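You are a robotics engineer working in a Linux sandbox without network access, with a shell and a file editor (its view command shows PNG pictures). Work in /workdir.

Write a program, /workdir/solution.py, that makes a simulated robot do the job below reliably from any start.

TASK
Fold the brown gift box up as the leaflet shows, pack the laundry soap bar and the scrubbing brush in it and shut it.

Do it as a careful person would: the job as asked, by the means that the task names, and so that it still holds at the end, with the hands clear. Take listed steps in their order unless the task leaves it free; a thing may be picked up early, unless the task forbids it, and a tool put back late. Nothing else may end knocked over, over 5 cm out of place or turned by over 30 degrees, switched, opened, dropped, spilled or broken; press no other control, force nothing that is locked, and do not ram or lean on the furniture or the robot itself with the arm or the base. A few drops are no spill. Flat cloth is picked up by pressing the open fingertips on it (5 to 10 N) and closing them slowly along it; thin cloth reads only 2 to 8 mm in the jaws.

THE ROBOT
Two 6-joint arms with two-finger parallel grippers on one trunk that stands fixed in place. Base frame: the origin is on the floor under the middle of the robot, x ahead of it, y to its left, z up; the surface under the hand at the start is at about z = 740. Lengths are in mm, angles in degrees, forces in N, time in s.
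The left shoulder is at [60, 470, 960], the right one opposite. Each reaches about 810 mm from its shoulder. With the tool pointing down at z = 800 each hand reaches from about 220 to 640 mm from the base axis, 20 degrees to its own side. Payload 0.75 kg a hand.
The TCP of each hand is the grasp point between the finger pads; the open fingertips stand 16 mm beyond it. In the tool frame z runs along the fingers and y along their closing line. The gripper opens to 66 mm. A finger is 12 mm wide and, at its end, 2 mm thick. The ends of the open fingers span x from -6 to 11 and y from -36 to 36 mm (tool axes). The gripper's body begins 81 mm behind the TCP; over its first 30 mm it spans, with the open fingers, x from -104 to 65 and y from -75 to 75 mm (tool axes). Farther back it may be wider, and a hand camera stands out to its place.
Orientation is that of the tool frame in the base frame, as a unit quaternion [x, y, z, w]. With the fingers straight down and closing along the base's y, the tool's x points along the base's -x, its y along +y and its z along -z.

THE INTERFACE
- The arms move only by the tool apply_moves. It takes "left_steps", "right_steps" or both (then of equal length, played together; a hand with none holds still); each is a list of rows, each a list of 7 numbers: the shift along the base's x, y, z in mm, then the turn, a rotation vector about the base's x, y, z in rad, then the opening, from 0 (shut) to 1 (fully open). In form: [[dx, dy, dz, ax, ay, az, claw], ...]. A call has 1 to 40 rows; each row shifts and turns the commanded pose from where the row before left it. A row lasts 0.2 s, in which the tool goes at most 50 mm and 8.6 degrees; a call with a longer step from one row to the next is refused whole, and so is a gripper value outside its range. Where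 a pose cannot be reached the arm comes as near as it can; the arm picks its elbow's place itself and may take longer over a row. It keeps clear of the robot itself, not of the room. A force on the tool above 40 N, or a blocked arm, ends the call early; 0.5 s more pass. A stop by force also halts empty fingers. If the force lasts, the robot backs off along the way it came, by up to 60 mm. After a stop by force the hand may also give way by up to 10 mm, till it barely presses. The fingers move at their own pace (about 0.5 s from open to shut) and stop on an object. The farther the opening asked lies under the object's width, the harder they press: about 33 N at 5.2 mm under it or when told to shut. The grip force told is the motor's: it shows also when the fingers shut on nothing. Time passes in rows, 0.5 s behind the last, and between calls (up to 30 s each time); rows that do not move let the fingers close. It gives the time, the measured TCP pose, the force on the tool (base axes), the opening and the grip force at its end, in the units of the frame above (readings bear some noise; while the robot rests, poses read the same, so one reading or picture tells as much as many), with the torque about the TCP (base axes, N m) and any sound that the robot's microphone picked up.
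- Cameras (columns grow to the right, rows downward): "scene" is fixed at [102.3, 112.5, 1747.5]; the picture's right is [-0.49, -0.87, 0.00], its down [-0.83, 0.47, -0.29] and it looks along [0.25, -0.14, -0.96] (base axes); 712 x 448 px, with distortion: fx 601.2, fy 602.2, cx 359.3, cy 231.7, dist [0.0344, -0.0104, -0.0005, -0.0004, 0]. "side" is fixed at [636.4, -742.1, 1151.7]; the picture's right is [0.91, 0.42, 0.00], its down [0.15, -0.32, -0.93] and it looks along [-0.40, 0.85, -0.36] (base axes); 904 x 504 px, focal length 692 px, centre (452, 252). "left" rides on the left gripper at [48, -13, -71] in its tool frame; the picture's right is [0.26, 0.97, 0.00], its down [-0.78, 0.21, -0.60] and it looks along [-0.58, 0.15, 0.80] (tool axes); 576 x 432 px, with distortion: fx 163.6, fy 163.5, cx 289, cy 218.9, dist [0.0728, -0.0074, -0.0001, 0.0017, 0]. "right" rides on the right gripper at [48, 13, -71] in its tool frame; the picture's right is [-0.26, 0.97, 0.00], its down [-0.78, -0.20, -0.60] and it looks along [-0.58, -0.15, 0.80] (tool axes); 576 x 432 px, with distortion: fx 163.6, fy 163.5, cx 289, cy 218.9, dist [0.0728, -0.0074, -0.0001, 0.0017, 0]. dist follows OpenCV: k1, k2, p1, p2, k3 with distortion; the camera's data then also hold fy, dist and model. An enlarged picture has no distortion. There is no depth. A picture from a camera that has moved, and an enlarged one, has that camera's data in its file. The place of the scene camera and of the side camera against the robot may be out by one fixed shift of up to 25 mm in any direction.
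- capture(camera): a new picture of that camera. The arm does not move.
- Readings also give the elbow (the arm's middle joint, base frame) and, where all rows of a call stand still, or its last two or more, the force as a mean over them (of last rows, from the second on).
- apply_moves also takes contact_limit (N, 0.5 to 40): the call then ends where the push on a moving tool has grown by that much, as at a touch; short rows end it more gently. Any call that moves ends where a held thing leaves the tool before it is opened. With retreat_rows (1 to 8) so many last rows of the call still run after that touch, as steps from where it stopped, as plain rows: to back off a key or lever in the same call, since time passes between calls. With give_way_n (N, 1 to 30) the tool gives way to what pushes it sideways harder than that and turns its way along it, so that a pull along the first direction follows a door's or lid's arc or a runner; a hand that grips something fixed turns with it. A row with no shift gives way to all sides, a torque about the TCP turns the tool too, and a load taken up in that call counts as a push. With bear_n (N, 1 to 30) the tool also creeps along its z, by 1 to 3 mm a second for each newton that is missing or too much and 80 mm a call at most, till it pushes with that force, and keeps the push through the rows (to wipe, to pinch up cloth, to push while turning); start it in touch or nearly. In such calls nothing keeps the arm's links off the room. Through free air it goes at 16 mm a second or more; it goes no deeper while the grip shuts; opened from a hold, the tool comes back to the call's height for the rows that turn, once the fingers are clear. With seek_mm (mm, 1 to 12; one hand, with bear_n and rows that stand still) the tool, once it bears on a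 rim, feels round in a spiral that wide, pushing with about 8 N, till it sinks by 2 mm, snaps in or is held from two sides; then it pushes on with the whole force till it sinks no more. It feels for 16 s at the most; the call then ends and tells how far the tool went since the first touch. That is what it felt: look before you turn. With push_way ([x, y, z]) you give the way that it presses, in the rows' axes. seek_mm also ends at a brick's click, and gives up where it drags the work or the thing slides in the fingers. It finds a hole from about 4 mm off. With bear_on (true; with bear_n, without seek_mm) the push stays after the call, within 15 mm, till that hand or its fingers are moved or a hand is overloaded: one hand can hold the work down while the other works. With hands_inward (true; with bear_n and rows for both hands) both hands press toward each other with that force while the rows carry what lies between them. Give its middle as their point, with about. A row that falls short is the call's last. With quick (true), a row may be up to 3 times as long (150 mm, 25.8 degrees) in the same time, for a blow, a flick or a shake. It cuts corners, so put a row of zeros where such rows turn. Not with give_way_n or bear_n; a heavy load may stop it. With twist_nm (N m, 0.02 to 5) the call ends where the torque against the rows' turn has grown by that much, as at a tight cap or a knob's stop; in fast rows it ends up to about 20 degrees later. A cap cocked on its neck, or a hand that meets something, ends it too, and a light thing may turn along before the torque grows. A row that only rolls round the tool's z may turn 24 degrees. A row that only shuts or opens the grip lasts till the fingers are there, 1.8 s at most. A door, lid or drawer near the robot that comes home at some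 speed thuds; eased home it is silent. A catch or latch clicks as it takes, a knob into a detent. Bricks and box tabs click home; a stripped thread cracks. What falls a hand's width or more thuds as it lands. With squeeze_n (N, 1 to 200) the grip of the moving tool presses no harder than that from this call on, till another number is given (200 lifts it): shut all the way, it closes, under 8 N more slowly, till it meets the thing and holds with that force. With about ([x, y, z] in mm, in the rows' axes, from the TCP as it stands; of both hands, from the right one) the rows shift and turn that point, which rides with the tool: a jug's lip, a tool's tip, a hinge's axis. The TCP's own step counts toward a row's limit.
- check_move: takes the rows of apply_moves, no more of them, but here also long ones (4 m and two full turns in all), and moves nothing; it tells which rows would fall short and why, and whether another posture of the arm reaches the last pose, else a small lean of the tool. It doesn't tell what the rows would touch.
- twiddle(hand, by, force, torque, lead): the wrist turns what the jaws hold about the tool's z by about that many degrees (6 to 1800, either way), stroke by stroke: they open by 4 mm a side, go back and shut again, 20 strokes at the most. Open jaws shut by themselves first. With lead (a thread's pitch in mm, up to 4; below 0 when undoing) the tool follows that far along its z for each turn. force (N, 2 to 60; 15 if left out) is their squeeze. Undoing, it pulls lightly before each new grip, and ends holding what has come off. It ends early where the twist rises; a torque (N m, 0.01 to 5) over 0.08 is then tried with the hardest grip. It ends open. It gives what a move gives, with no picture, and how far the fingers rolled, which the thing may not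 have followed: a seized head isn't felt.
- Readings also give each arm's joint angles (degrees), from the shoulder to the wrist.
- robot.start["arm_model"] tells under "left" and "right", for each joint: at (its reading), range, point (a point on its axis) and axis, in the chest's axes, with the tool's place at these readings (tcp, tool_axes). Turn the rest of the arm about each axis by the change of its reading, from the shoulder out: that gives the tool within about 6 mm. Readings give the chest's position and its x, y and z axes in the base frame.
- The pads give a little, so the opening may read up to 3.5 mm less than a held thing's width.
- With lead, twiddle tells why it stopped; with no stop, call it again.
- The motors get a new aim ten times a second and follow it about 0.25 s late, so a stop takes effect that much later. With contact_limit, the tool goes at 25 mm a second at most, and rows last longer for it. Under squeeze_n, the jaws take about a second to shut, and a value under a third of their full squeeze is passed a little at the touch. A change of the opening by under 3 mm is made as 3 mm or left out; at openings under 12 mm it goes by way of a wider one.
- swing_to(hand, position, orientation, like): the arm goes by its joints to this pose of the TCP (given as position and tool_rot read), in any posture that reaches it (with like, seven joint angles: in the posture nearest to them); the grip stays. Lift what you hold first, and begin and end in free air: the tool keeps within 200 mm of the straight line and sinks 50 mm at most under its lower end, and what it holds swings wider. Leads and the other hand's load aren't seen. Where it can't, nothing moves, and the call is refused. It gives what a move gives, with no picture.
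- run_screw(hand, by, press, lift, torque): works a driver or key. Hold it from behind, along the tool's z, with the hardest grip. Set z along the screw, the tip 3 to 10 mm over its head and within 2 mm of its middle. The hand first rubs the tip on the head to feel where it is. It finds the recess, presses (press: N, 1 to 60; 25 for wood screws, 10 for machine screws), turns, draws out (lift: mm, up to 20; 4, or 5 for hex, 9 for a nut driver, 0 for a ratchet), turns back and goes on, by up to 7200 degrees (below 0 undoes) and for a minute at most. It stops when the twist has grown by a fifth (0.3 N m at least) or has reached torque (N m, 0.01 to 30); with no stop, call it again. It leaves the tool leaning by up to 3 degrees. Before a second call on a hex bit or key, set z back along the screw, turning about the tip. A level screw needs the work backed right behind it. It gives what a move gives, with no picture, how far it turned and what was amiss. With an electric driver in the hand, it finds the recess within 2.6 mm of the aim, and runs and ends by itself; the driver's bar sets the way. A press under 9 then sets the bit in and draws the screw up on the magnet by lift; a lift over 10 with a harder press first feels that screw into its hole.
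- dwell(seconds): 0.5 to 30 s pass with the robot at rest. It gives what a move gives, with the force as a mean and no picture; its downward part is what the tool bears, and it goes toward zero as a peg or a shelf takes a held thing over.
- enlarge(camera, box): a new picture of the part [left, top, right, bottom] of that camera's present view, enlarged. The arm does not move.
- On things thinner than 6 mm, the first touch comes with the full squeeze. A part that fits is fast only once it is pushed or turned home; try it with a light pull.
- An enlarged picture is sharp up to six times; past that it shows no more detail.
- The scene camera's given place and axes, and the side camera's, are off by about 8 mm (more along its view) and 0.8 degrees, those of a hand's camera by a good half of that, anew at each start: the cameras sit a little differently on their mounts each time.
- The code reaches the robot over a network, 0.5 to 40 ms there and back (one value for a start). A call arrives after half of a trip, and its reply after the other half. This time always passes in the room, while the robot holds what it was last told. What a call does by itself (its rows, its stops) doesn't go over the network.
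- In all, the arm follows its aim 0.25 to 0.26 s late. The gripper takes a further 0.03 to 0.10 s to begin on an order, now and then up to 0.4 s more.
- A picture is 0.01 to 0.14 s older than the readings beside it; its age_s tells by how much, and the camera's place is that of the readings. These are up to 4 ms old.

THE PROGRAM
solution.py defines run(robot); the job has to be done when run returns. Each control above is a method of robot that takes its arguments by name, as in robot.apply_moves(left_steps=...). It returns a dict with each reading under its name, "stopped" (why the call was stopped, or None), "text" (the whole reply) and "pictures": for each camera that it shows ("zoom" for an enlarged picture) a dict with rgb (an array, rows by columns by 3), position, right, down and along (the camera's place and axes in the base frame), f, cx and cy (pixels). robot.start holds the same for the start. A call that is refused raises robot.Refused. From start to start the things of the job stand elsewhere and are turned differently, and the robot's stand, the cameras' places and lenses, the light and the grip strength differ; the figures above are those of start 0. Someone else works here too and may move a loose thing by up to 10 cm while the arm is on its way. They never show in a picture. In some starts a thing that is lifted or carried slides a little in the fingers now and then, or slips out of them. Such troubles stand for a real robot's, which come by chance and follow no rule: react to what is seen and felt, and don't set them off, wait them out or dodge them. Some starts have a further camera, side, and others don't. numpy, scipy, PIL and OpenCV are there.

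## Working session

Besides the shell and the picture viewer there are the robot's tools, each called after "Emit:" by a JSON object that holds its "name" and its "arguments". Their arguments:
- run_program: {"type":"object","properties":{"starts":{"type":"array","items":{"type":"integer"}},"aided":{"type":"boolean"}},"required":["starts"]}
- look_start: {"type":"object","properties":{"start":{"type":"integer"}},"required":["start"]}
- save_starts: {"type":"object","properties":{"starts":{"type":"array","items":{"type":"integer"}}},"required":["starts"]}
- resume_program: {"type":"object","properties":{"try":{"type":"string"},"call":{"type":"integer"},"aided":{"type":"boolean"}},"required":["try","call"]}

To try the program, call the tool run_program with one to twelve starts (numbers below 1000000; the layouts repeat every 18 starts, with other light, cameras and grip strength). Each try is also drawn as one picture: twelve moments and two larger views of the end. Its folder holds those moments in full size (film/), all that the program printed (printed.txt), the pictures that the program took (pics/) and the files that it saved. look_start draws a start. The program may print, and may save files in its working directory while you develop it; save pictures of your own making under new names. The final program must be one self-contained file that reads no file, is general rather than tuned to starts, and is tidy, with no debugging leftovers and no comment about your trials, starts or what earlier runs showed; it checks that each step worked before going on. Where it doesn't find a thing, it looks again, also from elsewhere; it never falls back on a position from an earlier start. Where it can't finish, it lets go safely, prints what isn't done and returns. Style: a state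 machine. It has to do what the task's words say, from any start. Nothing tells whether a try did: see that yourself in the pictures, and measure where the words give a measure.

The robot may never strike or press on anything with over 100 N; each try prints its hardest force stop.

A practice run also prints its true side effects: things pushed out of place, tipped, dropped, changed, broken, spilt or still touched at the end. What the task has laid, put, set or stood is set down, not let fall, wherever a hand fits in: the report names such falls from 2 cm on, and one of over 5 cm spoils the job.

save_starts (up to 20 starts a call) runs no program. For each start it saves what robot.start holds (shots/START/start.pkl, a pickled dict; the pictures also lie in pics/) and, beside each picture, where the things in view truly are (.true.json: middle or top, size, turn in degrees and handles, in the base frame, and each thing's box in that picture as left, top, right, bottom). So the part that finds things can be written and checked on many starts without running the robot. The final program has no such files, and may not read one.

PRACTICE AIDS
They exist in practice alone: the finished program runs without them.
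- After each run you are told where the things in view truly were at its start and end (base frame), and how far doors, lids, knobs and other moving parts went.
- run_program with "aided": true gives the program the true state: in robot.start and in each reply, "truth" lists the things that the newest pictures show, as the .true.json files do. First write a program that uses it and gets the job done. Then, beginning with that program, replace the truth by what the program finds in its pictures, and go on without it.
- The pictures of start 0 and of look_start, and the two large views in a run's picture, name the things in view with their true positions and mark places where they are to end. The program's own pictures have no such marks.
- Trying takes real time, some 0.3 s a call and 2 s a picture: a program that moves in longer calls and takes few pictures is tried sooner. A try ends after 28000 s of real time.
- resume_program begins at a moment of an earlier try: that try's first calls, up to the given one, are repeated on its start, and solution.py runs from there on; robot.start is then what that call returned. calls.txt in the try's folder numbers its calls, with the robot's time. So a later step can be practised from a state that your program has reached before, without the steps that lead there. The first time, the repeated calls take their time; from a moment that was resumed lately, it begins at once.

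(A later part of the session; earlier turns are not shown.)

Emit:
{"name": "run_program", "arguments": {"starts": [24,25,27,28,31,33,34,19,20,22,23,35], "aided": true}}

```text
start 24: the program ran to its end; ended at 958 s after 739 calls; force stops 0; side effects: none; picture: runs/070_start24/film.png
truly, at the start (base frame, mm): brown gift box middle [366.0, 19.0, 741.0], turned -17.0 degrees; laundry soap bar middle [292.0, -232.0, 754.0], turned 177.0 degrees; brown gift box inside top [367.0, 21.0, 743.0], turned -17.0 degrees; scrubbing brush middle [474.0, -276.0, 755.0], turned -43.0 degrees; brown gift box left side middle [251.0, 54.0, 741.0], turned to 0.0 degrees (shut 90.0, open 0.0); brown gift box left front ear middle [221.0, -44.0, 741.0], turned to -0.0 degrees (shut 90.0, open 0.0); brown gift box inner wall middle [317.0, -142.0, 741.0], turned to -0.0 degrees (shut 90.0, open 0.0); brown gift box front wall middle [335.0, -81.0, 741.0], turned to -0.0 degrees (shut 90.0, open 0.0); brown gift box right front ear middle [451.0, -114.0, 741.0], turned to -0.0 degrees (shut 90.0, open 0.0); brown gift box left back ear middle [281.0, 152.0, 741.0], turned to 0.0 degrees (shut 90.0, open 0.0); brown gift box wall top middle [326.0, -112.0, 741.0], turned to -0.0 degrees (shut 90.0, open 0.0); brown gift box back wall middle [397.0, 120.0, 741.0], turned to -0.0 degrees (shut 90.0, open 0.0); brown gift box right side middle [481.0, -16.0, 741.0], turned to -0.0 degrees (shut 90.0, open 0.0); brown gift box right back ear middle [511.0, 82.0, 741.0], turned to 0.0 degrees (shut 90.0, open 0.0); brown gift box left lid wing middle [323.0, 251.0, 741.0], turned to 0.0 degrees (shut 90.0, open 0.0); brown gift box lid middle [426.0, 216.0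, 741.0], turned to 0.0 degrees (shut 90.0, open 0.0)
truly, at the end (base frame, mm): brown gift box middle [321.0, -36.0, 741.0], turned -27.0 degrees; laundry soap bar middle [355.0, -46.0, 757.0], turned -117.0 degrees; brown gift box inside top [322.0, -35.0, 743.0], turned -27.0 degrees; scrubbing brush middle [297.0, -11.0, 758.0], turned 62.0 degrees; brown gift box wall top middle [288.0, -102.0, 798.0], turned to 91.2 degrees (shut 90.0, open 0.0); brown gift box left lid wing middle [337.0, 185.0, 784.0], turned to 89.2 degrees (shut 90.0, open 0.0); brown gift box front wall middle [286.0, -105.0, 770.0], turned to 89.5 degrees (shut 90.0, open 0.0); brown gift box inner wall middle [290.0, -98.0, 770.0], turned to 88.1 degrees (shut 90.0, open 0.0); brown gift box left front ear middle [233.0, -73.0, 769.0], turned to 89.6 degrees (shut 90.0, open 0.0); brown gift box right front ear middle [343.0, -130.0, 770.0], turned to 89.6 degrees (shut 90.0, open 0.0); brown gift box left back ear middle [301.0, 58.0, 769.0], turned to 86.9 degrees (shut 90.0, open 0.0); brown gift box left side middle [241.0, 5.0, 770.0], turned to 91.1 degrees (shut 90.0, open 0.0); brown gift box lid middle [415.0, 145.0, 762.0], turned to -3.1 degrees (shut 90.0, open 0.0); brown gift box right side middle [403.0, -78.0, 770.0], turned to 89.4 degrees (shut 90.0, open 0.0); brown gift box back wall middle [369.0, 57.0, 747.0], turned to 10.9 degrees (shut 90.0, open 0.0); brown gift box lid flap middle [453.0, 219.0, 792.0], turned to 48.5 degrees (shut 90.0, open 0.0)
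truly, parts that move: brown gift box left side turns from 90 (shut) to 0 (open) degrees: 0 at the start, 0 to 161.8 on the way, 91.1 at the end; brown gift box left front ear turns from 90 (shut) to 0 (open) degrees: -0 at the start, -75.3 to 172 on the way, 89.6 at the end; brown gift box inner wall turns from 90 (shut) to 0 (open) degrees: -0 at the start, -0.1 to 110.5 on the way, 88.1 at the end; brown gift box front wall turns from 90 (shut) to 0 (open) degrees: -0 at the start, -0.6 to 90.5 on the way, 89.5 at the end; brown gift box right front ear turns from 90 (shut) to 0 (open) degrees: -0 at the start, -65.1 to 172 on the way, 89.6 at the end; brown gift box left back ear turns from 90 (shut) to 0 (open) degrees: 0 at the start, -75.3 to 169.8 on the way, 86.9 at the end; brown gift box wall top turns from 90 (shut) to 0 (open) degrees: -0 at the start, -0.5 to 97.4 on the way, 91.2 at the end; brown gift box back wall turns from 90 (shut) to 0 (open) degrees: -0 at the start, -6.5 to 78.3 on the way, 10.9 at the end

start 25: the program ran to its end; ended at 1138 s after 826 calls; force stops 0; side effects: none; picture: runs/070_start25/film.png
truly, at the start (base frame, mm): brown gift box middle [450.0, 24.0, 741.0], turned -2.0 degrees; laundry soap bar middle [411.0, -309.0, 754.0], turned -38.0 degrees; brown gift box inside top [450.0, 26.0, 743.0], turned -2.0 degrees; scrubbing brush middle [617.0, -281.0, 755.0], turned -100.0 degrees; brown gift box left side middle [330.0, 28.0, 741.0], turned to 0.0 degrees (shut 90.0, open 0.0); brown gift box left back ear middle [333.0, 130.0, 741.0], turned to 0.0 degrees (shut 90.0, open 0.0); brown gift box left front ear middle [326.0, -75.0, 741.0], turned to -0.0 degrees (shut 90.0, open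 0.0); brown gift box back wall middle [453.0, 129.0, 741.0], turned to -0.0 degrees (shut 90.0, open 0.0); brown gift box inner wall middle [444.0, -145.0, 741.0], turned to -0.0 degrees (shut 90.0, open 0.0); brown gift box front wall middle [446.0, -81.0, 741.0], turned to -0.0 degrees (shut 90.0, open 0.0); brown gift box wall top middle [445.0, -113.0, 741.0], turned to -0.0 degrees (shut 90.0, open 0.0); brown gift box left lid wing middle [348.0, 236.0, 741.0], turned to 0.0 degrees (shut 90.0, open 0.0); brown gift box lid middle [456.0, 229.0, 741.0], turned to 0.0 degrees (shut 90.0, open 0.0); brown gift box right side middle [570.0, 20.0, 741.0], turned to -0.0 degrees (shut 90.0, open 0.0); brown gift box right back ear middle [573.0, 123.0, 741.0], turned to 0.0 degrees (shut 90.0, open 0.0); brown gift box right front ear middle [566.0, -83.0, 741.0], turned to -0.0 degrees (shut 90.0, open 0.0)
truly, at the end (base frame, mm): brown gift box middle [371.0, 1.0, 741.0], turned -36.0 degrees; laundry soap bar middle [406.0, -9.0, 757.0], turned 57.0 degrees; brown gift box inside top [372.0, 2.0, 743.0], turned -36.0 degrees; scrubbing brush middle [353.0, 27.0, 758.0], turned -126.0 degrees; brown gift box wall top middle [328.0, -59.0, 798.0], turned to 94.0 degrees (shut 90.0, open 0.0); brown gift box left lid wing middle [304.0, 55.0, 773.0], turned to 94.1 degrees (shut 90.0, open 0.0); brown gift box left side middle [297.0, 54.0, 770.0], turned to 90.2 degrees (shut 90.0, open 0.0); brown gift box left back ear middle [364.0, 97.0, 770.0], turned to 89.5 degrees (shut 90.0, open 0.0); brown gift box front wall middle [326.0, -62.0, 770.0], turned to 89.5 degrees (shut 90.0, open 0.0); brown gift box inner wall middle [330.0, -56.0, 770.0], turned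 to 85.3 degrees (shut 90.0, open 0.0); brown gift box right front ear middle [378.0, -95.0, 769.0], turned to 89.6 degrees (shut 90.0, open 0.0); brown gift box lid flap middle [333.0, -52.0, 768.0], turned to 85.1 degrees (shut 90.0, open 0.0); brown gift box left front ear middle [278.0, -22.0, 770.0], turned to 89.6 degrees (shut 90.0, open 0.0); brown gift box lid middle [375.0, 7.0, 795.0], turned to 94.7 degrees (shut 90.0, open 0.0); brown gift box back wall middle [416.0, 64.0, 770.0], turned to 87.9 degrees (shut 90.0, open 0.0); brown gift box right side middle [445.0, -52.0, 770.0], turned to 91.2 degrees (shut 90.0, open 0.0)
truly, parts that move: brown gift box left side turns from 90 (shut) to 0 (open) degrees: 0 at the start, 0 to 160.9 on the way, 90.2 at the end; brown gift box left back ear turns from 90 (shut) to 0 (open) degrees: 0 at the start, -77.3 to 172 on the way, 89.5 at the end; brown gift box left front ear turns from 90 (shut) to 0 (open) degrees: -0 at the start, -75.3 to 172 on the way, 89.6 at the end; brown gift box back wall turns from 90 (shut) to 0 (open) degrees: -0 at the start, -2.1 to 90.5 on the way, 87.9 at the end; brown gift box inner wall turns from 90 (shut) to 0 (open) degrees: -0 at the start, -0 to 110.4 on the way, 85.3 at the end; brown gift box front wall turns from 90 (shut) to 0 (open) degrees: -0 at the start, -0.3 to 90.6 on the way, 89.5 at the end; brown gift box wall top turns from 90 (shut) to 0 (open) degrees: -0 at the start, -0.5 to 97.4 on the way, 94 at the end; brown gift box left lid wing turns from 90 (shut) to 0 (open) degrees: 0 at the start, 0 to 172 on the way, 94.1 at the end

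start 27: the program ran to its end; ended at 1230 s after 926 calls; force stops 0; side effects: none; picture: runs/070_start27/film.png
truly, at the start (base frame, mm): brown gift box middle [405.0, 123.0, 741.0], turned 78.0 degrees; laundry soap bar middle [567.0, -108.0, 754.0], turned -90.0 degrees; brown gift box inside top [403.0, 124.0, 743.0], turned 78.0 degrees; scrubbing brush middle [696.0, -182.0, 755.0], turned 119.0 degrees; brown gift box right side middle [431.0, 241.0, 741.0], turned to -0.0 degrees (shut 90.0, open 0.0); brown gift box right back ear middle [330.0, 262.0, 741.0], turned to 0.0 degrees (shut 90.0, open 0.0); brown gift box right front ear middle [531.0, 218.0, 741.0], turned to -0.0 degrees (shut 90.0, open 0.0); brown gift box back wall middle [302.0, 146.0, 741.0], turned to -0.0 degrees (shut 90.0, open 0.0); brown gift box front wall middle [508.0, 101.0, 741.0], turned to -0.0 degrees (shut 90.0, open 0.0); brown gift box wall top middle [539.0, 94.0, 741.0], turned to -0.0 degrees (shut 90.0, open 0.0); brown gift box right lid wing middle [224.0, 274.0, 741.0], turned to 0.0 degrees (shut 90.0, open 0.0); brown gift box inner wall middle [570.0, 87.0, 741.0], turned to -0.0 degrees (shut 90.0, open 0.0); brown gift box lid middle [204.0, 167.0, 741.0], turned to -0.0 degrees (shut 90.0, open 0.0); brown gift box left side middle [379.0, 6.0, 741.0], turned to 0.0 degrees (shut 90.0, open 0.0); leaflet middle [673.0, 317.0, 873.0], turned -60.0 degrees; brown gift box left back ear middle [279.0, 28.0, 741.0], turned to 0.0 degrees (shut 90.0, open 0.0)
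truly, at the end (base frame, mm): brown gift box middle [345.0, -22.0, 741.0], turned -36.0 degrees; laundry soap bar middle [391.0, -33.0, 757.0], turned -122.0 degrees; brown gift box inside top [346.0, -20.0, 743.0], turned -36.0 degrees; scrubbing brush middle [335.0, 12.0, 758.0], turned -127.0 degrees; brown gift box left lid wing middle [350.0, 138.0, 858.0], turned to 83.0 degrees (shut 90.0, open 0.0); brown gift box left side middle [272.0, 32.0, 770.0], turned to 91.0 degrees (shut 90.0, open 0.0); brown gift box lid flap middle [447.0, 118.0, 931.0], turned to 47.6 degrees (shut 90.0, open 0.0); brown gift box left back ear middle [338.0, 74.0, 769.0], turned to 90.0 degrees (shut 90.0, open 0.0); brown gift box wall top middle [302.0, -81.0, 798.0], turned to 90.7 degrees (shut 90.0, open 0.0); brown gift box lid middle [433.0, 99.0, 845.0], turned to 20.2 degrees (shut 90.0, open 0.0); brown gift box front wall middle [300.0, -84.0, 770.0], turned to 89.5 degrees (shut 90.0, open 0.0); brown gift box inner wall middle [304.0, -78.0, 770.0], turned to 88.6 degrees (shut 90.0, open 0.0); brown gift box right front ear middle [352.0, -117.0, 769.0], turned to 89.6 degrees (shut 90.0, open 0.0); brown gift box left front ear middle [252.0, -45.0, 769.0], turned to 89.6 degrees (shut 90.0, open 0.0); brown gift box back wall middle [402.0, 57.0, 761.0], turned to 43.5 degrees (shut 90.0, open 0.0); brown gift box right lid wing middle [492.0, 34.0, 858.0], turned to 94.6 degrees (shut 90.0, open 0.0)
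truly, parts that move: brown gift box right side turns from 90 (shut) to 0 (open) degrees: -0 at the start, -0 to 161.5 on the way, 91.2 at the end; brown gift box right back ear turns from 90 (shut) to 0 (open) degrees: 0 at the start, -78.9 to 172 on the way, 90 at the end; brown gift box right front ear turns from 90 (shut) to 0 (open) degrees: -0 at the start, -78.9 to 172 on the way, 89.6 at the end; brown gift box back wall turns from 90 (shut) to 0 (open) degrees: -0 at the start, -1.5 to 90.6 on the way, 43.5 at the end; brown gift box front wall turns from 90 (shut) to 0 (open) degrees: -0 at the start, -0.3 to 90.5 on the way, 89.5 at the end; brown gift box wall top turns from 90 (shut) to 0 (open) degrees: -0 at the start, -0.1 to 97.4 on the way, 90.7 at the end; brown gift box right lid wing turns from 90 (shut) to 0 (open) degrees: 0 at the start, 0 to 172 on the way, 94.6 at the end; brown gift box inner wall turns from 90 (shut) to 0 (open) degrees: -0 at the start, -0 to 110.6 on the way, 88.6 at the end

start 28: the program ran to its end; ended at 1099 s after 852 calls; force stops 1, the hardest at 40 N; side effects: gift box flap is still touched; picture: runs/070_start28/film.png
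truly, at the start (base frame, mm): brown gift box middle [368.0, 22.0, 741.0], turned -15.0 degrees; laundry soap bar middle [268.0, -358.0, 754.0], turned -53.0 degrees; brown gift box inside top [368.0, 24.0, 743.0], turned -15.0 degrees; scrubbing brush middle [528.0, -373.0, 755.0], turned 176.0 degrees; brown gift box back wall middle [395.0, 124.0, 741.0], turned to -0.0 degrees (shut 90.0, open 0.0); brown gift box left side middle [252.0, 53.0, 741.0], turned to 0.0 degrees (shut 90.0, open 0.0); brown gift box left back ear middle [279.0, 152.0, 741.0], turned to 0.0 degrees (shut 90.0, open 0.0); brown gift box front wall middle [341.0, -80.0, 741.0], turned to -0.0 degrees (shut 90.0, open 0.0); brown gift box right side middle [484.0, -9.0, 741.0], turned to -0.0 degrees (shut 90.0, open 0.0); brown gift box left front ear middle [225.0, -46.0, 741.0], turned to -0.0 degrees (shut 90.0, open 0.0); brown gift box wall top middle [332.0, -110.0, 741.0], turned to -0.0 degrees (shut 90.0, open 0.0); brown gift box right back ear middle [511.0, 90.0, 741.0], turned to 0.0 degrees (shut 90.0, open 0.0); brown gift box lid middle [422.0, 220.0, 741.0], turned to 0.0 degrees (shut 90.0, open 0.0); brown gift box right front ear middle [457.0, -108.0, 741.0], turned to -0.0 degrees (shut 90.0, open 0.0); brown gift box inner wall middle [324.0, -141.0, 741.0], turned to -0.0 degrees (shut 90.0, open 0.0); brown gift box left lid wing middle [317.0, 252.0, 741.0], turned to 0.0 degrees (shut 90.0, open 0.0)
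truly, at the end (base frame, mm): brown gift box middle [327.0, -218.0, 741.0], turned 3.0 degrees; laundry soap bar middle [362.0, -198.0, 757.0], turned 90.0 degrees; brown gift box inside top [327.0, -216.0, 743.0], turned 3.0 degrees; scrubbing brush middle [290.0, -201.0, 758.0], turned -89.0 degrees; brown gift box lid flap middle [324.0, -155.0, 950.0], turned to 50.7 degrees (shut 90.0, open 0.0); brown gift box lid middle [323.0, -128.0, 866.0], turned to 26.9 degrees (shut 90.0, open 0.0); brown gift box left lid wing middle [233.0, -154.0, 867.0], turned to 78.8 degrees (shut 90.0, open 0.0); brown gift box right lid wing middle [409.0, -146.0, 867.0], turned to 95.2 degrees (shut 90.0, open 0.0); brown gift box wall top middle [330.0, -291.0, 798.0], turned to 94.1 degrees (shut 90.0, open 0.0); brown gift box back wall middle [323.0, -131.0, 768.0], turned to 68.9 degrees (shut 90.0, open 0.0); brown gift box left front ear middle [268.0, -294.0, 770.0], turned to 89.6 degrees (shut 90.0, open 0.0); brown gift box front wall middle [330.0, -295.0, 770.0], turned to 89.5 degrees (shut 90.0, open 0.0); brown gift box inner wall middle [330.0, -287.0, 770.0], turned to 85.2 degrees (shut 90.0, open 0.0); brown gift box left back ear middle [261.0, -148.0, 770.0], turned to 90.1 degrees (shut 90.0, open 0.0); brown gift box right back ear middle [386.0, -142.0, 770.0], turned to 90.0 degrees (shut 90.0, open 0.0); brown gift box right front ear middle [392.0, -288.0, 770.0], turned to 89.6 degrees (shut 90.0, open 0.0)
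truly, parts that move: brown gift box back wall turns from 90 (shut) to 0 (open) degrees: -0 at the start, -1.3 to 90.7 on the way, 68.9 at the end; brown gift box left side turns from 90 (shut) to 0 (open) degrees: 0 at the start, -0.1 to 161.1 on the way, 89.6 at the end; brown gift box left back ear turns from 90 (shut) to 0 (open) degrees: 0 at the start, -77.7 to 172 on the way, 90.1 at the end; brown gift box front wall turns from 90 (shut) to 0 (open) degrees: -0 at the start, -0.1 to 90.6 on the way, 89.5 at the end; brown gift box right side turns from 90 (shut) to 0 (open) degrees: -0 at the start, -0 to 158.9 on the way, 89.8 at the end; brown gift box left front ear turns from 90 (shut) to 0 (open) degrees: -0 at the start, -77.7 to 172 on the way, 89.6 at the end; brown gift box wall top turns from 90 (shut) to 0 (open) degrees: -0 at the start, -0 to 97 on the way, 94.1 at the end; brown gift box right back ear turns from 90 (shut) to 0 (open) degrees: 0 at the start, -70.9 to 172 on the way, 90 at the end

start 31: the program ran to its end; ended at 1037 s after 800 calls; force stops 0; side effects: none; picture: runs/070_start31/film.png
truly, at the start (base frame, mm): brown gift box middle [284.0, 198.0, 741.0], turned -167.0 degrees; laundry soap bar middle [520.0, -171.0, 754.0], turned -135.0 degrees; brown gift box inside top [284.0, 196.0, 743.0], turned -167.0 degrees; scrubbing brush middle [571.0, 114.0, 755.0], turned 113.0 degrees; leaflet middle [595.0, 404.0, 873.0], turned -49.0 degrees; brown gift box left front ear middle [377.0, 325.0, 741.0], turned to -0.0 degrees (shut 90.0, open 0.0); brown gift box left side middle [401.0, 225.0, 741.0], turned to -0.0 degrees (shut 90.0, open 0.0); brown gift box right lid wing middle [225.0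, -30.0, 741.0], turned to 0.0 degrees (shut 90.0, open 0.0); brown gift box lid middle [330.0, -2.0, 741.0], turned to -0.0 degrees (shut 90.0, open 0.0); brown gift box lid flap middle [351.0, -95.0, 741.0], turned to 0.0 degrees (shut 90.0, open 0.0); brown gift box front wall middle [260.0, 300.0, 741.0], turned to -0.0 degrees (shut 90.0, open 0.0); brown gift box wall top middle [253.0, 331.0, 741.0], turned to -0.0 degrees (shut 90.0, open 0.0); brown gift box left back ear middle [424.0, 125.0, 741.0], turned to 0.0 degrees (shut 90.0, open 0.0); brown gift box inner wall middle [246.0, 362.0, 741.0], turned to -0.0 degrees (shut 90.0, open 0.0); brown gift box back wall middle [307.0, 95.0, 741.0], turned to -0.0 degrees (shut 90.0, open 0.0); brown gift box right back ear middle [190.0, 71.0, 741.0], turned to 0.0 degrees (shut 90.0, open 0.0)
truly, at the end (base frame, mm): brown gift box middle [362.0, 22.0, 741.0], turned -16.0 degrees; laundry soap bar middle [400.0, 13.0, 757.0], turned -111.0 degrees; brown gift box inside top [362.0, 24.0, 743.0], turned -16.0 degrees; scrubbing brush middle [337.0, 36.0, 758.0], turned 76.0 degrees; brown gift box wall top middle [342.0, -48.0, 799.0], turned to 86.5 degrees (shut 90.0, open 0.0); brown gift box left back ear middle [322.0, 110.0, 769.0], turned to 89.5 degrees (shut 90.0, open 0.0); brown gift box left front ear middle [282.0, -32.0, 769.0], turned to 89.6 degrees (shut 90.0, open 0.0); brown gift box left lid wing middle [280.0, 50.0, 773.0], turned to 93.4 degrees (shut 90.0, open 0.0); brown gift box left side middle [274.0, 47.0, 770.0], turned to 91.2 degrees (shut 90.0, open 0.0); brown gift box front wall middle [341.0, -52.0, 770.0], turned to 89.5 degrees (shut 90.0, open 0.0); brown gift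 box inner wall middle [343.0, -45.0, 771.0], turned to 92.7 degrees (shut 90.0, open 0.0); brown gift box lid flap middle [344.0, -40.0, 768.0], turned to 85.1 degrees (shut 90.0, open 0.0); brown gift box back wall middle [383.0, 97.0, 770.0], turned to 87.9 degrees (shut 90.0, open 0.0); brown gift box lid middle [363.0, 29.0, 795.0], turned to 94.7 degrees (shut 90.0, open 0.0); brown gift box right front ear middle [402.0, -65.0, 770.0], turned to 89.6 degrees (shut 90.0, open 0.0); brown gift box right back ear middle [441.0, 76.0, 770.0], turned to 89.5 degrees (shut 90.0, open 0.0)
truly, parts that move: brown gift box left front ear turns from 90 (shut) to 0 (open) degrees: -0 at the start, -28.3 to 172 on the way, 89.6 at the end; brown gift box left side turns from 90 (shut) to 0 (open) degrees: -0 at the start, -0 to 149.3 on the way, 91.2 at the end; brown gift box right lid wing turns from 90 (shut) to 0 (open) degrees: 0 at the start, 0 to 172 on the way, 94.5 at the end; brown gift box lid turns from 90 (shut) to 0 (open) degrees: -0 at the start, -0.8 to 94.7 on the way, 94.7 at the end; brown gift box lid flap turns from 90 (shut) to 0 (open) degrees: 0 at the start, 0 to 111.5 on the way, 85.1 at the end; brown gift box front wall turns from 90 (shut) to 0 (open) degrees: -0 at the start, -1.3 to 90.6 on the way, 89.5 at the end; brown gift box wall top turns from 90 (shut) to 0 (open) degrees: -0 at the start, -0.2 to 97.2 on the way, 86.5 at the end; brown gift box left back ear turns from 90 (shut) to 0 (open) degrees: 0 at the start, -28.5 to 172 on the way, 89.5 at the end

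start 33: the program ran to its end; ended at 999 s after 770 calls; force stops 0; side effects: none; picture: runs/070_start33/film.png
truly, at the start (base frame, mm): brown gift box middle [398.0, 59.0, 741.0], turned 38.0 degrees; laundry soap bar middle [357.0, -330.0, 754.0], turned 12.0 degrees; brown gift box inside top [397.0, 60.0, 743.0], turned 38.0 degrees; scrubbing brush middle [336.0, -225.0, 755.0], turned 8.0 degrees; brown gift box left side middle [303.0, -16.0, 741.0], turned to 0.0 degrees (shut 90.0, open 0.0); brown gift box back wall middle [333.0, 141.0, 741.0], turned to -0.0 degrees (shut 90.0, open 0.0); brown gift box left back ear middle [240.0, 65.0, 741.0], turned to 0.0 degrees (shut 90.0, open 0.0); brown gift box front wall middle [463.0, -24.0, 741.0], turned to -0.0 degrees (shut 90.0, open 0.0); brown gift box left front ear middle [367.0, -96.0, 741.0], turned to -0.0 degrees (shut 90.0, open 0.0); brown gift box wall top middle [483.0, -49.0, 741.0], turned to -0.0 degrees (shut 90.0, open 0.0); brown gift box right side middle [493.0, 133.0, 741.0], turned to -0.0 degrees (shut 90.0, open 0.0); brown gift box right back ear middle [429.0, 213.0, 741.0], turned to 0.0 degrees (shut 90.0, open 0.0); brown gift box inner wall middle [502.0, -74.0, 741.0], turned to -0.0 degrees (shut 90.0, open 0.0); brown gift box lid middle [271.0, 220.0, 741.0], turned to -0.0 degrees (shut 90.0, open 0.0); brown gift box left lid wing middle [184.0, 156.0, 741.0], turned to 0.0 degrees (shut 90.0, open 0.0); brown gift box right front ear middle [556.0, 52.0, 741.0], turned to -0.0 degrees (shut 90.0, open 0.0)
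truly, at the end (base frame, mm): brown gift box middle [378.0, 4.0, 741.0], turned -28.0 degrees; laundry soap bar middle [416.0, -2.0, 757.0], turned 65.0 degrees; brown gift box inside top [379.0, 6.0, 743.0], turned -28.0 degrees; scrubbing brush middle [355.0, 30.0, 758.0], turned 60.0 degrees; brown gift box wall top middle [343.0, -60.0, 799.0], turned to 87.9 degrees (shut 90.0, open 0.0); brown gift box front wall middle [342.0, -63.0, 770.0], turned to 89.5 degrees (shut 90.0, open 0.0); brown gift box inner wall middle [345.0, -57.0, 771.0], turned to 91.4 degrees (shut 90.0, open 0.0); brown gift box left front ear middle [289.0, -31.0, 769.0], turned to 89.6 degrees (shut 90.0, open 0.0); brown gift box right front ear middle [399.0, -90.0, 770.0], turned to 89.6 degrees (shut 90.0, open 0.0); brown gift box left lid wing middle [399.0, 228.0, 776.0], turned to 88.5 degrees (shut 90.0, open 0.0); brown gift box left back ear middle [359.0, 98.0, 769.0], turned to 90.6 degrees (shut 90.0, open 0.0); brown gift box left side middle [298.0, 48.0, 770.0], turned to 91.3 degrees (shut 90.0, open 0.0); brown gift box right side middle [459.0, -39.0, 770.0], turned to 89.2 degrees (shut 90.0, open 0.0); brown gift box back wall middle [428.0, 97.0, 745.0], turned to 7.4 degrees (shut 90.0, open 0.0); brown gift box lid middle [475.0, 185.0, 754.0], turned to -3.1 degrees (shut 90.0, open 0.0); brown gift box right back ear middle [467.0, 37.0, 770.0], turned to 93.8 degrees (shut 90.0, open 0.0)
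truly, parts that move: brown gift box left side turns from 90 (shut) to 0 (open) degrees: 0 at the start, 0 to 161.3 on the way, 91.3 at the end; brown gift box back wall turns from 90 (shut) to 0 (open) degrees: -0 at the start, -1.4 to 87.8 on the way, 7.4 at the end; brown gift box left back ear turns from 90 (shut) to 0 (open) degrees: 0 at the start, -78.4 to 172 on the way, 90.6 at the end; brown gift box front wall turns from 90 (shut) to 0 (open) degrees: -0 at the start, -0.1 to 90.5 on the way, 89.5 at the end; brown gift box left front ear turns from 90 (shut) to 0 (open) degrees: -0 at the start, -78.4 to 172 on the way, 89.6 at the end; brown gift box wall top turns from 90 (shut) to 0 (open) degrees: -0 at the start, -0 to 97.2 on the way, 87.9 at the end; brown gift box right side turns from 90 (shut) to 0 (open) degrees: -0 at the start, -0 to 160.4 on the way, 89.2 at the end; brown gift box right back ear turns from 90 (shut) to 0 (open) degrees: 0 at the start, -75 to 172 on the way, 93.8 at the end

start 34: the program ran to its end; ended at 997 s after 750 calls; force stops 0; side effects: none; picture: runs/070_start34/film.png
truly, at the start (base frame, mm): brown gift box middle [358.0, 32.0, 741.0], turned 2.0 degrees; laundry soap bar middle [393.0, -266.0, 754.0], turned 144.0 degrees; brown gift box inside top [358.0, 34.0, 743.0], turned 2.0 degrees; scrubbing brush middle [552.0, -363.0, 755.0], turned 79.0 degrees; brown gift box back wall middle [355.0, 137.0, 741.0], turned to -0.0 degrees (shut 90.0, open 0.0); brown gift box left side middle [237.0, 29.0, 741.0], turned to -0.0 degrees (shut 90.0, open 0.0); brown gift box right side middle [478.0, 35.0, 741.0], turned to -0.0 degrees (shut 90.0, open 0.0); brown gift box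 front wall middle [360.0, -73.0, 741.0], turned to -0.0 degrees (shut 90.0, open 0.0); brown gift box left back ear middle [235.0, 132.0, 741.0], turned to 0.0 degrees (shut 90.0, open 0.0); brown gift box right back ear middle [475.0, 138.0, 741.0], turned to 0.0 degrees (shut 90.0, open 0.0); brown gift box inner wall middle [362.0, -136.0, 741.0], turned to -0.0 degrees (shut 90.0, open 0.0); brown gift box wall top middle [361.0, -105.0, 741.0], turned to -0.0 degrees (shut 90.0, open 0.0); brown gift box left front ear middle [240.0, -74.0, 741.0], turned to -0.0 degrees (shut 90.0, open 0.0); brown gift box lid middle [352.0, 237.0, 741.0], turned to 0.0 degrees (shut 90.0, open 0.0); brown gift box right front ear middle [480.0, -67.0, 741.0], turned to -0.0 degrees (shut 90.0, open 0.0); brown gift box left lid wing middle [243.0, 238.0, 741.0], turned to 0.0 degrees (shut 90.0, open 0.0)
truly, at the end (base frame, mm): brown gift box middle [363.0, -1.0, 741.0], turned -19.0 degrees; laundry soap bar middle [400.0, -5.0, 757.0], turned 70.0 degrees; brown gift box inside top [364.0, 1.0, 743.0], turned -19.0 degrees; scrubbing brush middle [342.0, 18.0, 758.0], turned 69.0 degrees; brown gift box left back ear middle [329.0, 89.0, 770.0], turned to 89.6 degrees (shut 90.0, open 0.0); brown gift box wall top middle [339.0, -70.0, 798.0], turned to 94.0 degrees (shut 90.0, open 0.0); brown gift box left lid wing middle [282.0, 33.0, 773.0], turned to 88.5 degrees (shut 90.0, open 0.0); brown gift box left side middle [277.0, 30.0, 770.0], turned to 90.2 degrees (shut 90.0, open 0.0); brown gift box left front ear middle [280.0, -49.0, 770.0], turned to 89.6 degrees (shut 90.0, open 0.0); brown gift box front wall middle [338.0, -73.0, 770.0], turned to 89.5 degrees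 (shut 90.0, open 0.0); brown gift box inner wall middle [340.0, -67.0, 770.0], turned to 85.3 degrees (shut 90.0, open 0.0); brown gift box lid flap middle [341.0, -62.0, 768.0], turned to 85.1 degrees (shut 90.0, open 0.0); brown gift box back wall middle [389.0, 72.0, 770.0], turned to 87.9 degrees (shut 90.0, open 0.0); brown gift box lid middle [366.0, 6.0, 795.0], turned to 94.7 degrees (shut 90.0, open 0.0); brown gift box right front ear middle [397.0, -91.0, 769.0], turned to 89.6 degrees (shut 90.0, open 0.0); brown gift box right back ear middle [446.0, 48.0, 769.0], turned to 89.5 degrees (shut 90.0, open 0.0)
truly, parts that move: brown gift box back wall turns from 90 (shut) to 0 (open) degrees: -0 at the start, -1.7 to 90.5 on the way, 87.9 at the end; brown gift box left side turns from 90 (shut) to 0 (open) degrees: -0 at the start, -0 to 161 on the way, 90.2 at the end; brown gift box right side turns from 90 (shut) to 0 (open) degrees: -0 at the start, -0 to 158.1 on the way, 91.3 at the end; brown gift box front wall turns from 90 (shut) to 0 (open) degrees: -0 at the start, -0.2 to 90.5 on the way, 89.5 at the end; brown gift box left back ear turns from 90 (shut) to 0 (open) degrees: 0 at the start, -77.7 to 172 on the way, 89.6 at the end; brown gift box right back ear turns from 90 (shut) to 0 (open) degrees: 0 at the start, -61.4 to 172 on the way, 89.5 at the end; brown gift box inner wall turns from 90 (shut) to 0 (open) degrees: -0 at the start, -0.1 to 109.5 on the way, 85.3 at the end; brown gift box wall top turns from 90 (shut) to 0 (open) degrees: -0 at the start, -0 to 97.3 on the way, 94 at the end

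start 19: the program ran to its end; ended at 575 s after 437 calls; force stops 0; side effects: none; picture: runs/070_start19/film.png
truly, at the start (base frame, mm): brown gift box middle [353.0, 105.0, 741.0], turned 32.0 degrees; laundry soap bar middle [486.0, -139.0, 754.0], turned 98.0 degrees; brown gift box inside top [352.0, 107.0, 743.0], turned 32.0 degrees; scrubbing brush middle [595.0, -108.0, 755.0], turned -58.0 degrees; brown gift box back wall middle [297.0, 195.0, 741.0], turned to -0.0 degrees (shut 90.0, open 0.0); brown gift box left side middle [251.0, 42.0, 741.0], turned to -0.0 degrees (shut 90.0, open 0.0); brown gift box left back ear middle [196.0, 129.0, 741.0], turned to 0.0 degrees (shut 90.0, open 0.0); brown gift box right side middle [455.0, 169.0, 741.0], turned to -0.0 degrees (shut 90.0, open 0.0); brown gift box front wall middle [408.0, 16.0, 741.0], turned to -0.0 degrees (shut 90.0, open 0.0); brown gift box right back ear middle [400.0, 256.0, 741.0], turned to 0.0 degrees (shut 90.0, open 0.0); brown gift box wall top middle [425.0, -11.0, 741.0], turned to -0.0 degrees (shut 90.0, open 0.0); brown gift box lid middle [244.0, 280.0, 741.0], turned to 0.0 degrees (shut 90.0, open 0.0); brown gift box left front ear middle [305.0, -45.0, 741.0], turned to -0.0 degrees (shut 90.0, open 0.0); brown gift box right front ear middle [509.0, 82.0, 741.0], turned to -0.0 degrees (shut 90.0, open 0.0); brown gift box inner wall middle [442.0, -38.0, 741.0], turned to -0.0 degrees (shut 90.0, open 0.0); brown gift box left lid wing middle [150.0, 225.0, 741.0], turned to 0.0 degrees (shut 90.0, open 0.0)
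truly, at the end (base frame, mm): brown gift box middle [426.0, 0.0, 742.0], turned 8.0 degrees; laundry soap bar middle [617.0, -288.0, 754.0], turned 18.0 degrees; brown gift box inside top [425.0, 2.0, 743.0], turned 8.0 degrees; scrubbing brush middle [574.0, -220.0, 755.0], turned -154.0 degrees; brown gift box left back ear middle [354.0, 63.0, 770.0], turned to 91.3 degrees (shut 90.0, open 0.0); brown gift box left side middle [335.0, -13.0, 770.0], turned to 89.8 degrees (shut 90.0, open 0.0); brown gift box back wall middle [411.0, 105.0, 742.0], turned to -0.0 degrees (shut 90.0, open 0.0); brown gift box left front ear middle [374.0, -78.0, 770.0], turned to 96.1 degrees (shut 90.0, open 0.0); brown gift box right back ear middle [476.0, 80.0, 769.0], turned to 93.0 degrees (shut 90.0, open 0.0); brown gift box left lid wing middle [288.0, 191.0, 742.0], turned to 0.2 degrees (shut 90.0, open 0.0); brown gift box lid middle [396.0, 204.0, 741.0], turned to 0.0 degrees (shut 90.0, open 0.0); brown gift box right side middle [515.0, 13.0, 770.0], turned to 91.9 degrees (shut 90.0, open 0.0); brown gift box right front ear middle [497.0, -63.0, 769.0], turned to 90.5 degrees (shut 90.0, open 0.0); brown gift box inner wall middle [450.0, -166.0, 744.0], turned to 5.4 degrees (shut 90.0, open 0.0); brown gift box front wall middle [441.0, -104.0, 742.0], turned to -0.0 degrees (shut 90.0, open 0.0); brown gift box wall top middle [445.0, -135.0, 742.0], turned to 0.2 degrees (shut 90.0, open 0.0)
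truly, parts that move: brown gift box back wall turns from 90 (shut) to 0 (open) degrees: -0 at the start, -0.8 to 0.5 on the way, -0 at the end; brown gift box left side turns from 90 (shut) to 0 (open) degrees: -0 at the start, -0 to 161.5 on the way, 89.8 at the end; brown gift box left back ear turns from 90 (shut) to 0 (open) degrees: 0 at the start, -72 to 172 on the way, 91.3 at the end; brown gift box right side turns from 90 (shut) to 0 (open) degrees: -0 at the start, -0 to 161.3 on the way, 91.9 at the end; brown gift box front wall turns from 90 (shut) to 0 (open) degrees: -0 at the start, -0.1 to 0.4 on the way, -0 at the end; brown gift box right back ear turns from 90 (shut) to 0 (open) degrees: 0 at the start, -78.7 to 172 on the way, 93 at the end; brown gift box wall top turns from 90 (shut) to 0 (open) degrees: -0 at the start, -0 to 11.9 on the way, 0.2 at the end; brown gift box lid turns from 90 (shut) to 0 (open) degrees: 0 at the start, 0 to 0.1 on the way, 0 at the end

start 20: the program ran to its end; ended at 1149 s after 858 calls; force stops 0; side effects: none; picture: runs/070_start20/film.png
truly, at the start (base frame, mm): brown gift box middle [441.0, 229.0, 741.0], turned 59.0 degrees; laundry soap bar middle [592.0, -74.0, 754.0], turned 164.0 degrees; brown gift box inside top [439.0, 230.0, 743.0], turned 59.0 degrees; scrubbing brush middle [432.0, -23.0, 755.0], turned -107.0 degrees; brown gift box back wall middle [350.0, 283.0, 741.0], turned to -0.0 degrees (shut 90.0, open 0.0); brown gift box left back ear middle [291.0, 179.0, 741.0], turned to 0.0 degrees (shut 90.0, open 0.0); brown gift box lid middle [265.0, 335.0, 741.0], turned to 0.0 degrees (shut 90.0, open 0.0); brown gift box left lid wing middle [206.0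, 243.0, 741.0], turned to 0.0 degrees (shut 90.0, open 0.0); brown gift box left side middle [379.0, 126.0, 741.0], turned to 0.0 degrees (shut 90.0, open 0.0); brown gift box right back ear middle [414.0, 385.0, 741.0], turned to 0.0 degrees (shut 90.0, open 0.0); brown gift box right lid wing middle [318.0, 430.0, 741.0], turned to 0.0 degrees (shut 90.0, open 0.0); brown gift box right side middle [502.0, 332.0, 741.0], turned to -0.0 degrees (shut 90.0, open 0.0); brown gift box lid flap middle [183.0, 384.0, 741.0], turned to 0.0 degrees (shut 90.0, open 0.0); brown gift box front wall middle [531.0, 175.0, 741.0], turned to -0.0 degrees (shut 90.0, open 0.0); brown gift box left front ear middle [467.0, 74.0, 741.0], turned to -0.0 degrees (shut 90.0, open 0.0); brown gift box wall top middle [558.0, 159.0, 741.0], turned to -0.0 degrees (shut 90.0, open 0.0)
truly, at the end (base frame, mm): brown gift box middle [349.0, 33.0, 741.0], turned -154.0 degrees; laundry soap bar middle [326.0, 18.0, 757.0], turned -64.0 degrees; brown gift box inside top [350.0, 31.0, 743.0], turned -154.0 degrees; scrubbing brush middle [388.0, 51.0, 758.0], turned 118.0 degrees; brown gift box right back ear middle [327.0, -60.0, 769.0], turned to 89.5 degrees (shut 90.0, open 0.0); brown gift box wall top middle [317.0, 99.0, 798.0], turned to 94.0 degrees (shut 90.0, open 0.0); brown gift box right lid wing middle [273.0, -10.0, 773.0], turned to 89.7 degrees (shut 90.0, open 0.0); brown gift box right side middle [268.0, -8.0, 770.0], turned to 91.2 degrees (shut 90.0, open 0.0); brown gift box front wall middle [315.0, 102.0, 770.0], turned to 89.5 degrees (shut 90.0, open 0.0); brown gift box inner wall middle [318.0, 95.0, 770.0], turned to 85.2 degrees (shut 90.0, open 0.0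); brown gift box right front ear middle [262.0, 71.0, 769.0], turned to 89.6 degrees (shut 90.0, open 0.0); brown gift box back wall middle [384.0, -37.0, 770.0], turned to 87.9 degrees (shut 90.0, open 0.0); brown gift box lid flap middle [320.0, 91.0, 768.0], turned to 85.1 degrees (shut 90.0, open 0.0); brown gift box lid middle [352.0, 26.0, 795.0], turned to 94.7 degrees (shut 90.0, open 0.0); brown gift box left front ear middle [372.0, 126.0, 770.0], turned to 89.6 degrees (shut 90.0, open 0.0); brown gift box left back ear middle [437.0, -6.0, 770.0], turned to 89.5 degrees (shut 90.0, open 0.0)
truly, parts that move: brown gift box back wall turns from 90 (shut) to 0 (open) degrees: -0 at the start, -1.2 to 90.4 on the way, 87.9 at the end; brown gift box left back ear turns from 90 (shut) to 0 (open) degrees: 0 at the start, -77.2 to 172 on the way, 89.5 at the end; brown gift box lid turns from 90 (shut) to 0 (open) degrees: 0 at the start, -7.2 to 94.7 on the way, 94.7 at the end; brown gift box left lid wing turns from 90 (shut) to 0 (open) degrees: 0 at the start, 0 to 172 on the way, 96 at the end; brown gift box left side turns from 90 (shut) to 0 (open) degrees: 0 at the start, 0 to 160.9 on the way, 90.1 at the end; brown gift box right back ear turns from 90 (shut) to 0 (open) degrees: 0 at the start, -78.8 to 172 on the way, 89.5 at the end; brown gift box right lid wing turns from 90 (shut) to 0 (open) degrees: 0 at the start, 0 to 172 on the way, 89.7 at the end; brown gift box right side turns from 90 (shut) to 0 (open) degrees: -0 at the start, -0 to 161.3 on the way, 91.2 at the end

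start 22: the program ran to its end; ended at 1035 s after 762 calls; force stops 0; side effects: none; picture: runs/070_start22/film.png
truly, at the start (base frame, mm): brown gift box middle [490.0, 21.0, 741.0], turned 4.0 degrees; laundry soap bar middle [438.0, -277.0, 754.0], turned -160.0 degrees; brown gift box inside top [490.0, 23.0, 743.0], turned 4.0 degrees; scrubbing brush middle [594.0, -252.0, 755.0], turned 152.0 degrees; brown gift box left back ear middle [363.0, 115.0, 741.0], turned to 0.0 degrees (shut 90.0, open 0.0); brown gift box left side middle [370.0, 13.0, 741.0], turned to 0.0 degrees (shut 90.0, open 0.0); brown gift box left lid wing middle [367.0, 222.0, 741.0], turned to 0.0 degrees (shut 90.0, open 0.0); brown gift box back wall middle [483.0, 126.0, 741.0], turned to -0.0 degrees (shut 90.0, open 0.0); brown gift box left front ear middle [378.0, -90.0, 741.0], turned to -0.0 degrees (shut 90.0, open 0.0); brown gift box inner wall middle [502.0, -147.0, 741.0], turned to -0.0 degrees (shut 90.0, open 0.0); brown gift box wall top middle [500.0, -116.0, 741.0], turned to -0.0 degrees (shut 90.0, open 0.0); brown gift box lid middle [476.0, 226.0, 741.0], turned to 0.0 degrees (shut 90.0, open 0.0); brown gift box front wall middle [498.0, -84.0, 741.0], turned to -0.0 degrees (shut 90.0, open 0.0); brown gift box lid flap middle [469.0, 321.0, 741.0], turned to 0.0 degrees (shut 90.0, open 0.0); brown gift box right back ear middle [603.0, 132.0, 741.0], turned to 0.0 degrees (shut 90.0, open 0.0); brown gift box right side middle [610.0, 29.0, 741.0], turned to -0.0 degrees (shut 90.0, open 0.0)
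truly, at the end (base frame, mm): brown gift box middle [414.0, 3.0, 741.0], turned -37.0 degrees; laundry soap bar middle [444.0, -15.0, 757.0], turned -127.0 degrees; brown gift box inside top [415.0, 4.0, 743.0], turned -37.0 degrees; scrubbing brush middle [396.0, 28.0, 758.0], turned -126.0 degrees; brown gift box wall top middle [369.0, -56.0, 798.0], turned to 92.0 degrees (shut 90.0, open 0.0); brown gift box left lid wing middle [348.0, 58.0, 773.0], turned to 92.9 degrees (shut 90.0, open 0.0); brown gift box left side middle [340.0, 58.0, 770.0], turned to 90.1 degrees (shut 90.0, open 0.0); brown gift box left back ear middle [408.0, 99.0, 770.0], turned to 89.5 degrees (shut 90.0, open 0.0); brown gift box front wall middle [367.0, -58.0, 770.0], turned to 89.5 degrees (shut 90.0, open 0.0); brown gift box inner wall middle [372.0, -53.0, 770.0], turned to 87.3 degrees (shut 90.0, open 0.0); brown gift box lid flap middle [375.0, -49.0, 768.0], turned to 85.1 degrees (shut 90.0, open 0.0); brown gift box left front ear middle [320.0, -19.0, 770.0], turned to 89.6 degrees (shut 90.0, open 0.0); brown gift box right front ear middle [419.0, -93.0, 769.0], turned to 89.6 degrees (shut 90.0, open 0.0); brown gift box lid middle [418.0, 9.0, 795.0], turned to 94.7 degrees (shut 90.0, open 0.0); brown gift box back wall middle [460.0, 65.0, 770.0], turned to 87.9 degrees (shut 90.0, open 0.0); brown gift box right side middle [486.0, -51.0, 770.0], turned to 91.3 degrees (shut 90.0, open 0.0)
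truly, parts that move: brown gift box left back ear turns from 90 (shut) to 0 (open) degrees: 0 at the start, -78.9 to 172 on the way, 89.5 at the end; brown gift box left side turns from 90 (shut) to 0 (open) degrees: 0 at the start, 0 to 161.4 on the way, 90.1 at the end; brown gift box left lid wing turns from 90 (shut) to 0 (open) degrees: 0 at the start, 0 to 172 on the way, 92.9 at the end; brown gift box back wall turns from 90 (shut) to 0 (open) degrees: -0 at the start, -1.3 to 90.5 on the way, 87.9 at the end; brown gift box left front ear turns from 90 (shut) to 0 (open) degrees: -0 at the start, -78.9 to 172 on the way, 89.6 at the end; brown gift box inner wall turns from 90 (shut) to 0 (open) degrees: -0 at the start, -0 to 108.6 on the way, 87.3 at the end; brown gift box wall top turns from 90 (shut) to 0 (open) degrees: -0 at the start, -0 to 97 on the way, 92 at the end; brown gift box lid turns from 90 (shut) to 0 (open) degrees: 0 at the start, -1.2 to 94.7 on the way, 94.7 at the end

start 23: the program ran to its end; ended at 925 s after 700 calls; force stops 0; side effects: none; picture: runs/070_start23/film.png
truly, at the start (base frame, mm): brown gift box middle [468.0, -27.0, 741.0], turned -5.0 degrees; laundry soap bar middle [328.0, -262.0, 754.0], turned -50.0 degrees; brown gift box inside top [468.0, -25.0, 743.0], turned -5.0 degrees; scrubbing brush middle [510.0, -340.0, 755.0], turned 28.0 degrees; brown gift box inner wall middle [453.0, -195.0, 741.0], turned to -0.0 degrees (shut 90.0, open 0.0); brown gift box left side middle [348.0, -17.0, 741.0], turned to 0.0 degrees (shut 90.0, open 0.0); brown gift box left back ear middle [357.0, 85.0, 741.0], turned to 0.0 degrees (shut 90.0, open 0.0); brown gift box wall top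 middle [456.0, -164.0, 741.0], turned to -0.0 degrees (shut 90.0, open 0.0); brown gift box left front ear middle [339.0, -119.0, 741.0], turned to -0.0 degrees (shut 90.0, open 0.0); brown gift box front wall middle [459.0, -132.0, 741.0], turned to -0.0 degrees (shut 90.0, open 0.0); brown gift box left lid wing middle [377.0, 190.0, 741.0], turned to 0.0 degrees (shut 90.0, open 0.0); brown gift box back wall middle [477.0, 78.0, 741.0], turned to -0.0 degrees (shut 90.0, open 0.0); brown gift box right front ear middle [578.0, -140.0, 741.0], turned to -0.0 degrees (shut 90.0, open 0.0); brown gift box lid middle [485.0, 177.0, 741.0], turned to 0.0 degrees (shut 90.0, open 0.0)
truly, at the end (base frame, mm): brown gift box middle [399.0, -5.0, 741.0], turned -39.0 degrees; laundry soap bar middle [430.0, -21.0, 757.0], turned 53.0 degrees; brown gift box inside top [400.0, -4.0, 743.0], turned -39.0 degrees; scrubbing brush middle [378.0, 22.0, 758.0], turned 50.0 degrees; brown gift box left lid wing middle [336.0, 52.0, 773.0], turned to 93.9 degrees (shut 90.0, open 0.0); brown gift box left side middle [328.0, 52.0, 770.0], turned to 90.2 degrees (shut 90.0, open 0.0); brown gift box wall top middle [353.0, -63.0, 798.0], turned to 90.5 degrees (shut 90.0, open 0.0); brown gift box left back ear middle [397.0, 91.0, 770.0], turned to 89.5 degrees (shut 90.0, open 0.0); brown gift box front wall middle [351.0, -65.0, 770.0], turned to 89.5 degrees (shut 90.0, open 0.0); brown gift box inner wall middle [356.0, -60.0, 770.0], turned to 88.8 degrees (shut 90.0, open 0.0); brown gift box right front ear middle [402.0, -102.0, 770.0], turned to 89.6 degrees (shut 90.0, open 0.0); brown gift box lid flap middle [358.0, -56.0, 768.0], turned to 85.1 degrees (shut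 90.0, open 0.0); brown gift box left front ear middle [305.0, -24.0, 770.0], turned to 89.6 degrees (shut 90.0, open 0.0); brown gift box lid middle [404.0, 0.0, 795.0], turned to 94.7 degrees (shut 90.0, open 0.0); brown gift box back wall middle [448.0, 55.0, 770.0], turned to 87.9 degrees (shut 90.0, open 0.0); brown gift box right lid wing middle [469.0, -55.0, 773.0], turned to 94.5 degrees (shut 90.0, open 0.0)
truly, parts that move: brown gift box inner wall turns from 90 (shut) to 0 (open) degrees: -0 at the start, -0 to 110.4 on the way, 88.8 at the end; brown gift box left side turns from 90 (shut) to 0 (open) degrees: 0 at the start, 0 to 162.1 on the way, 90.2 at the end; brown gift box left back ear turns from 90 (shut) to 0 (open) degrees: 0 at the start, -76.3 to 172 on the way, 89.5 at the end; brown gift box wall top turns from 90 (shut) to 0 (open) degrees: -0 at the start, -0.6 to 97.4 on the way, 90.5 at the end; brown gift box left front ear turns from 90 (shut) to 0 (open) degrees: -0 at the start, -76.4 to 172 on the way, 89.6 at the end; brown gift box front wall turns from 90 (shut) to 0 (open) degrees: -0 at the start, -0.2 to 90.5 on the way, 89.5 at the end; brown gift box left lid wing turns from 90 (shut) to 0 (open) degrees: 0 at the start, 0 to 172 on the way, 93.9 at the end; brown gift box back wall turns from 90 (shut) to 0 (open) degrees: -0 at the start, -1.4 to 90.4 on the way, 87.9 at the end

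start 35: the program ran to its end; ended at 1122 s after 829 calls; force stops 1, the hardest at 41 N; side effects: none; picture: runs/070_start35/film.png
truly, at the start (base frame, mm): brown gift box middle [349.0, 199.0, 741.0], turned 74.0 degrees; laundry soap bar middle [448.0, -23.0, 754.0], turned -142.0 degrees; brown gift box inside top [348.0, 199.0, 743.0], turned 74.0 degrees; scrubbing brush middle [604.0, -97.0, 755.0], turned -167.0 degrees; brown gift box right side middle [383.0, 314.0, 741.0], turned to -0.0 degrees (shut 90.0, open 0.0); brown gift box right front ear middle [481.0, 285.0, 741.0], turned to -0.0 degrees (shut 90.0, open 0.0); brown gift box front wall middle [451.0, 169.0, 741.0], turned to -0.0 degrees (shut 90.0, open 0.0); brown gift box wall top middle [481.0, 161.0, 741.0], turned to -0.0 degrees (shut 90.0, open 0.0); brown gift box right back ear middle [284.0, 342.0, 741.0], turned to 0.0 degrees (shut 90.0, open 0.0); brown gift box back wall middle [248.0, 228.0, 741.0], turned to -0.0 degrees (shut 90.0, open 0.0); brown gift box inner wall middle [511.0, 152.0, 741.0], turned to -0.0 degrees (shut 90.0, open 0.0); brown gift box left side middle [316.0, 83.0, 741.0], turned to 0.0 degrees (shut 90.0, open 0.0); brown gift box left front ear middle [415.0, 55.0, 741.0], turned to -0.0 degrees (shut 90.0, open 0.0); brown gift box left back ear middle [218.0, 112.0, 741.0], turned to 0.0 degrees (shut 90.0, open 0.0); leaflet middle [496.0, 563.0, 873.0], turned -43.0 degrees; brown gift box right lid wing middle [179.0, 361.0, 741.0], turned to 0.0 degrees (shut 90.0, open 0.0)
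truly, at the end (base frame, mm): brown gift box middle [362.0, 32.0, 741.0], turned -10.0 degrees; laundry soap bar middle [403.0, 33.0, 757.0], turned -95.0 degrees; brown gift box inside top [362.0, 34.0, 743.0], turned -10.0 degrees; scrubbing brush middle [334.0, 46.0, 758.0], turned -99.0 degrees; brown gift box left back ear middle [313.0, 115.0, 770.0], turned to 89.5 degrees (shut 90.0, open 0.0); brown gift box wall top middle [350.0, -40.0, 798.0], turned to 93.9 degrees (shut 90.0, open 0.0); brown gift box left front ear middle [289.0, -30.0, 770.0], turned to 89.6 degrees (shut 90.0, open 0.0); brown gift box left lid wing middle [277.0, 51.0, 773.0], turned to 91.3 degrees (shut 90.0, open 0.0); brown gift box front wall middle [349.0, -44.0, 770.0], turned to 89.5 degrees (shut 90.0, open 0.0); brown gift box left side middle [272.0, 47.0, 770.0], turned to 90.2 degrees (shut 90.0, open 0.0); brown gift box inner wall middle [350.0, -37.0, 770.0], turned to 85.4 degrees (shut 90.0, open 0.0); brown gift box back wall middle [375.0, 109.0, 770.0], turned to 87.9 degrees (shut 90.0, open 0.0); brown gift box lid flap middle [351.0, -32.0, 768.0], turned to 85.1 degrees (shut 90.0, open 0.0); brown gift box lid middle [363.0, 39.0, 795.0], turned to 94.7 degrees (shut 90.0, open 0.0); brown gift box right front ear middle [410.0, -51.0, 769.0], turned to 89.6 degrees (shut 90.0, open 0.0); brown gift box right back ear middle [435.0, 94.0, 769.0], turned to 89.5 degrees (shut 90.0, open 0.0)
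truly, parts that move: brown gift box right side turns from 90 (shut) to 0 (open) degrees: -0 at the start, -0 to 161.2 on the way, 91.2 at the end; brown gift box right front ear turns from 90 (shut) to 0 (open) degrees: -0 at the start, -78.3 to 172 on the way, 89.6 at the end; brown gift box front wall turns from 90 (shut) to 0 (open) degrees: -0 at the start, -0 to 90.5 on the way, 89.5 at the end; brown gift box wall top turns from 90 (shut) to 0 (open) degrees: -0 at the start, -0 to 97.3 on the way, 93.9 at the end; brown gift box right back ear turns from 90 (shut) to 0 (open) degrees: 0 at the start, -78.2 to 172 on the way, 89.5 at the end; brown gift box back wall turns from 90 (shut) to 0 (open) degrees: -0 at the start, -1.2 to 90.6 on the way, 87.9 at the end; brown gift box inner wall turns from 90 (shut) to 0 (open) degrees: -0 at the start, -0 to 110.9 on the way, 85.4 at the end; brown gift box left side turns from 90 (shut) to 0 (open) degrees: 0 at the start, 0 to 161.3 on the way, 90.2 at the end
```

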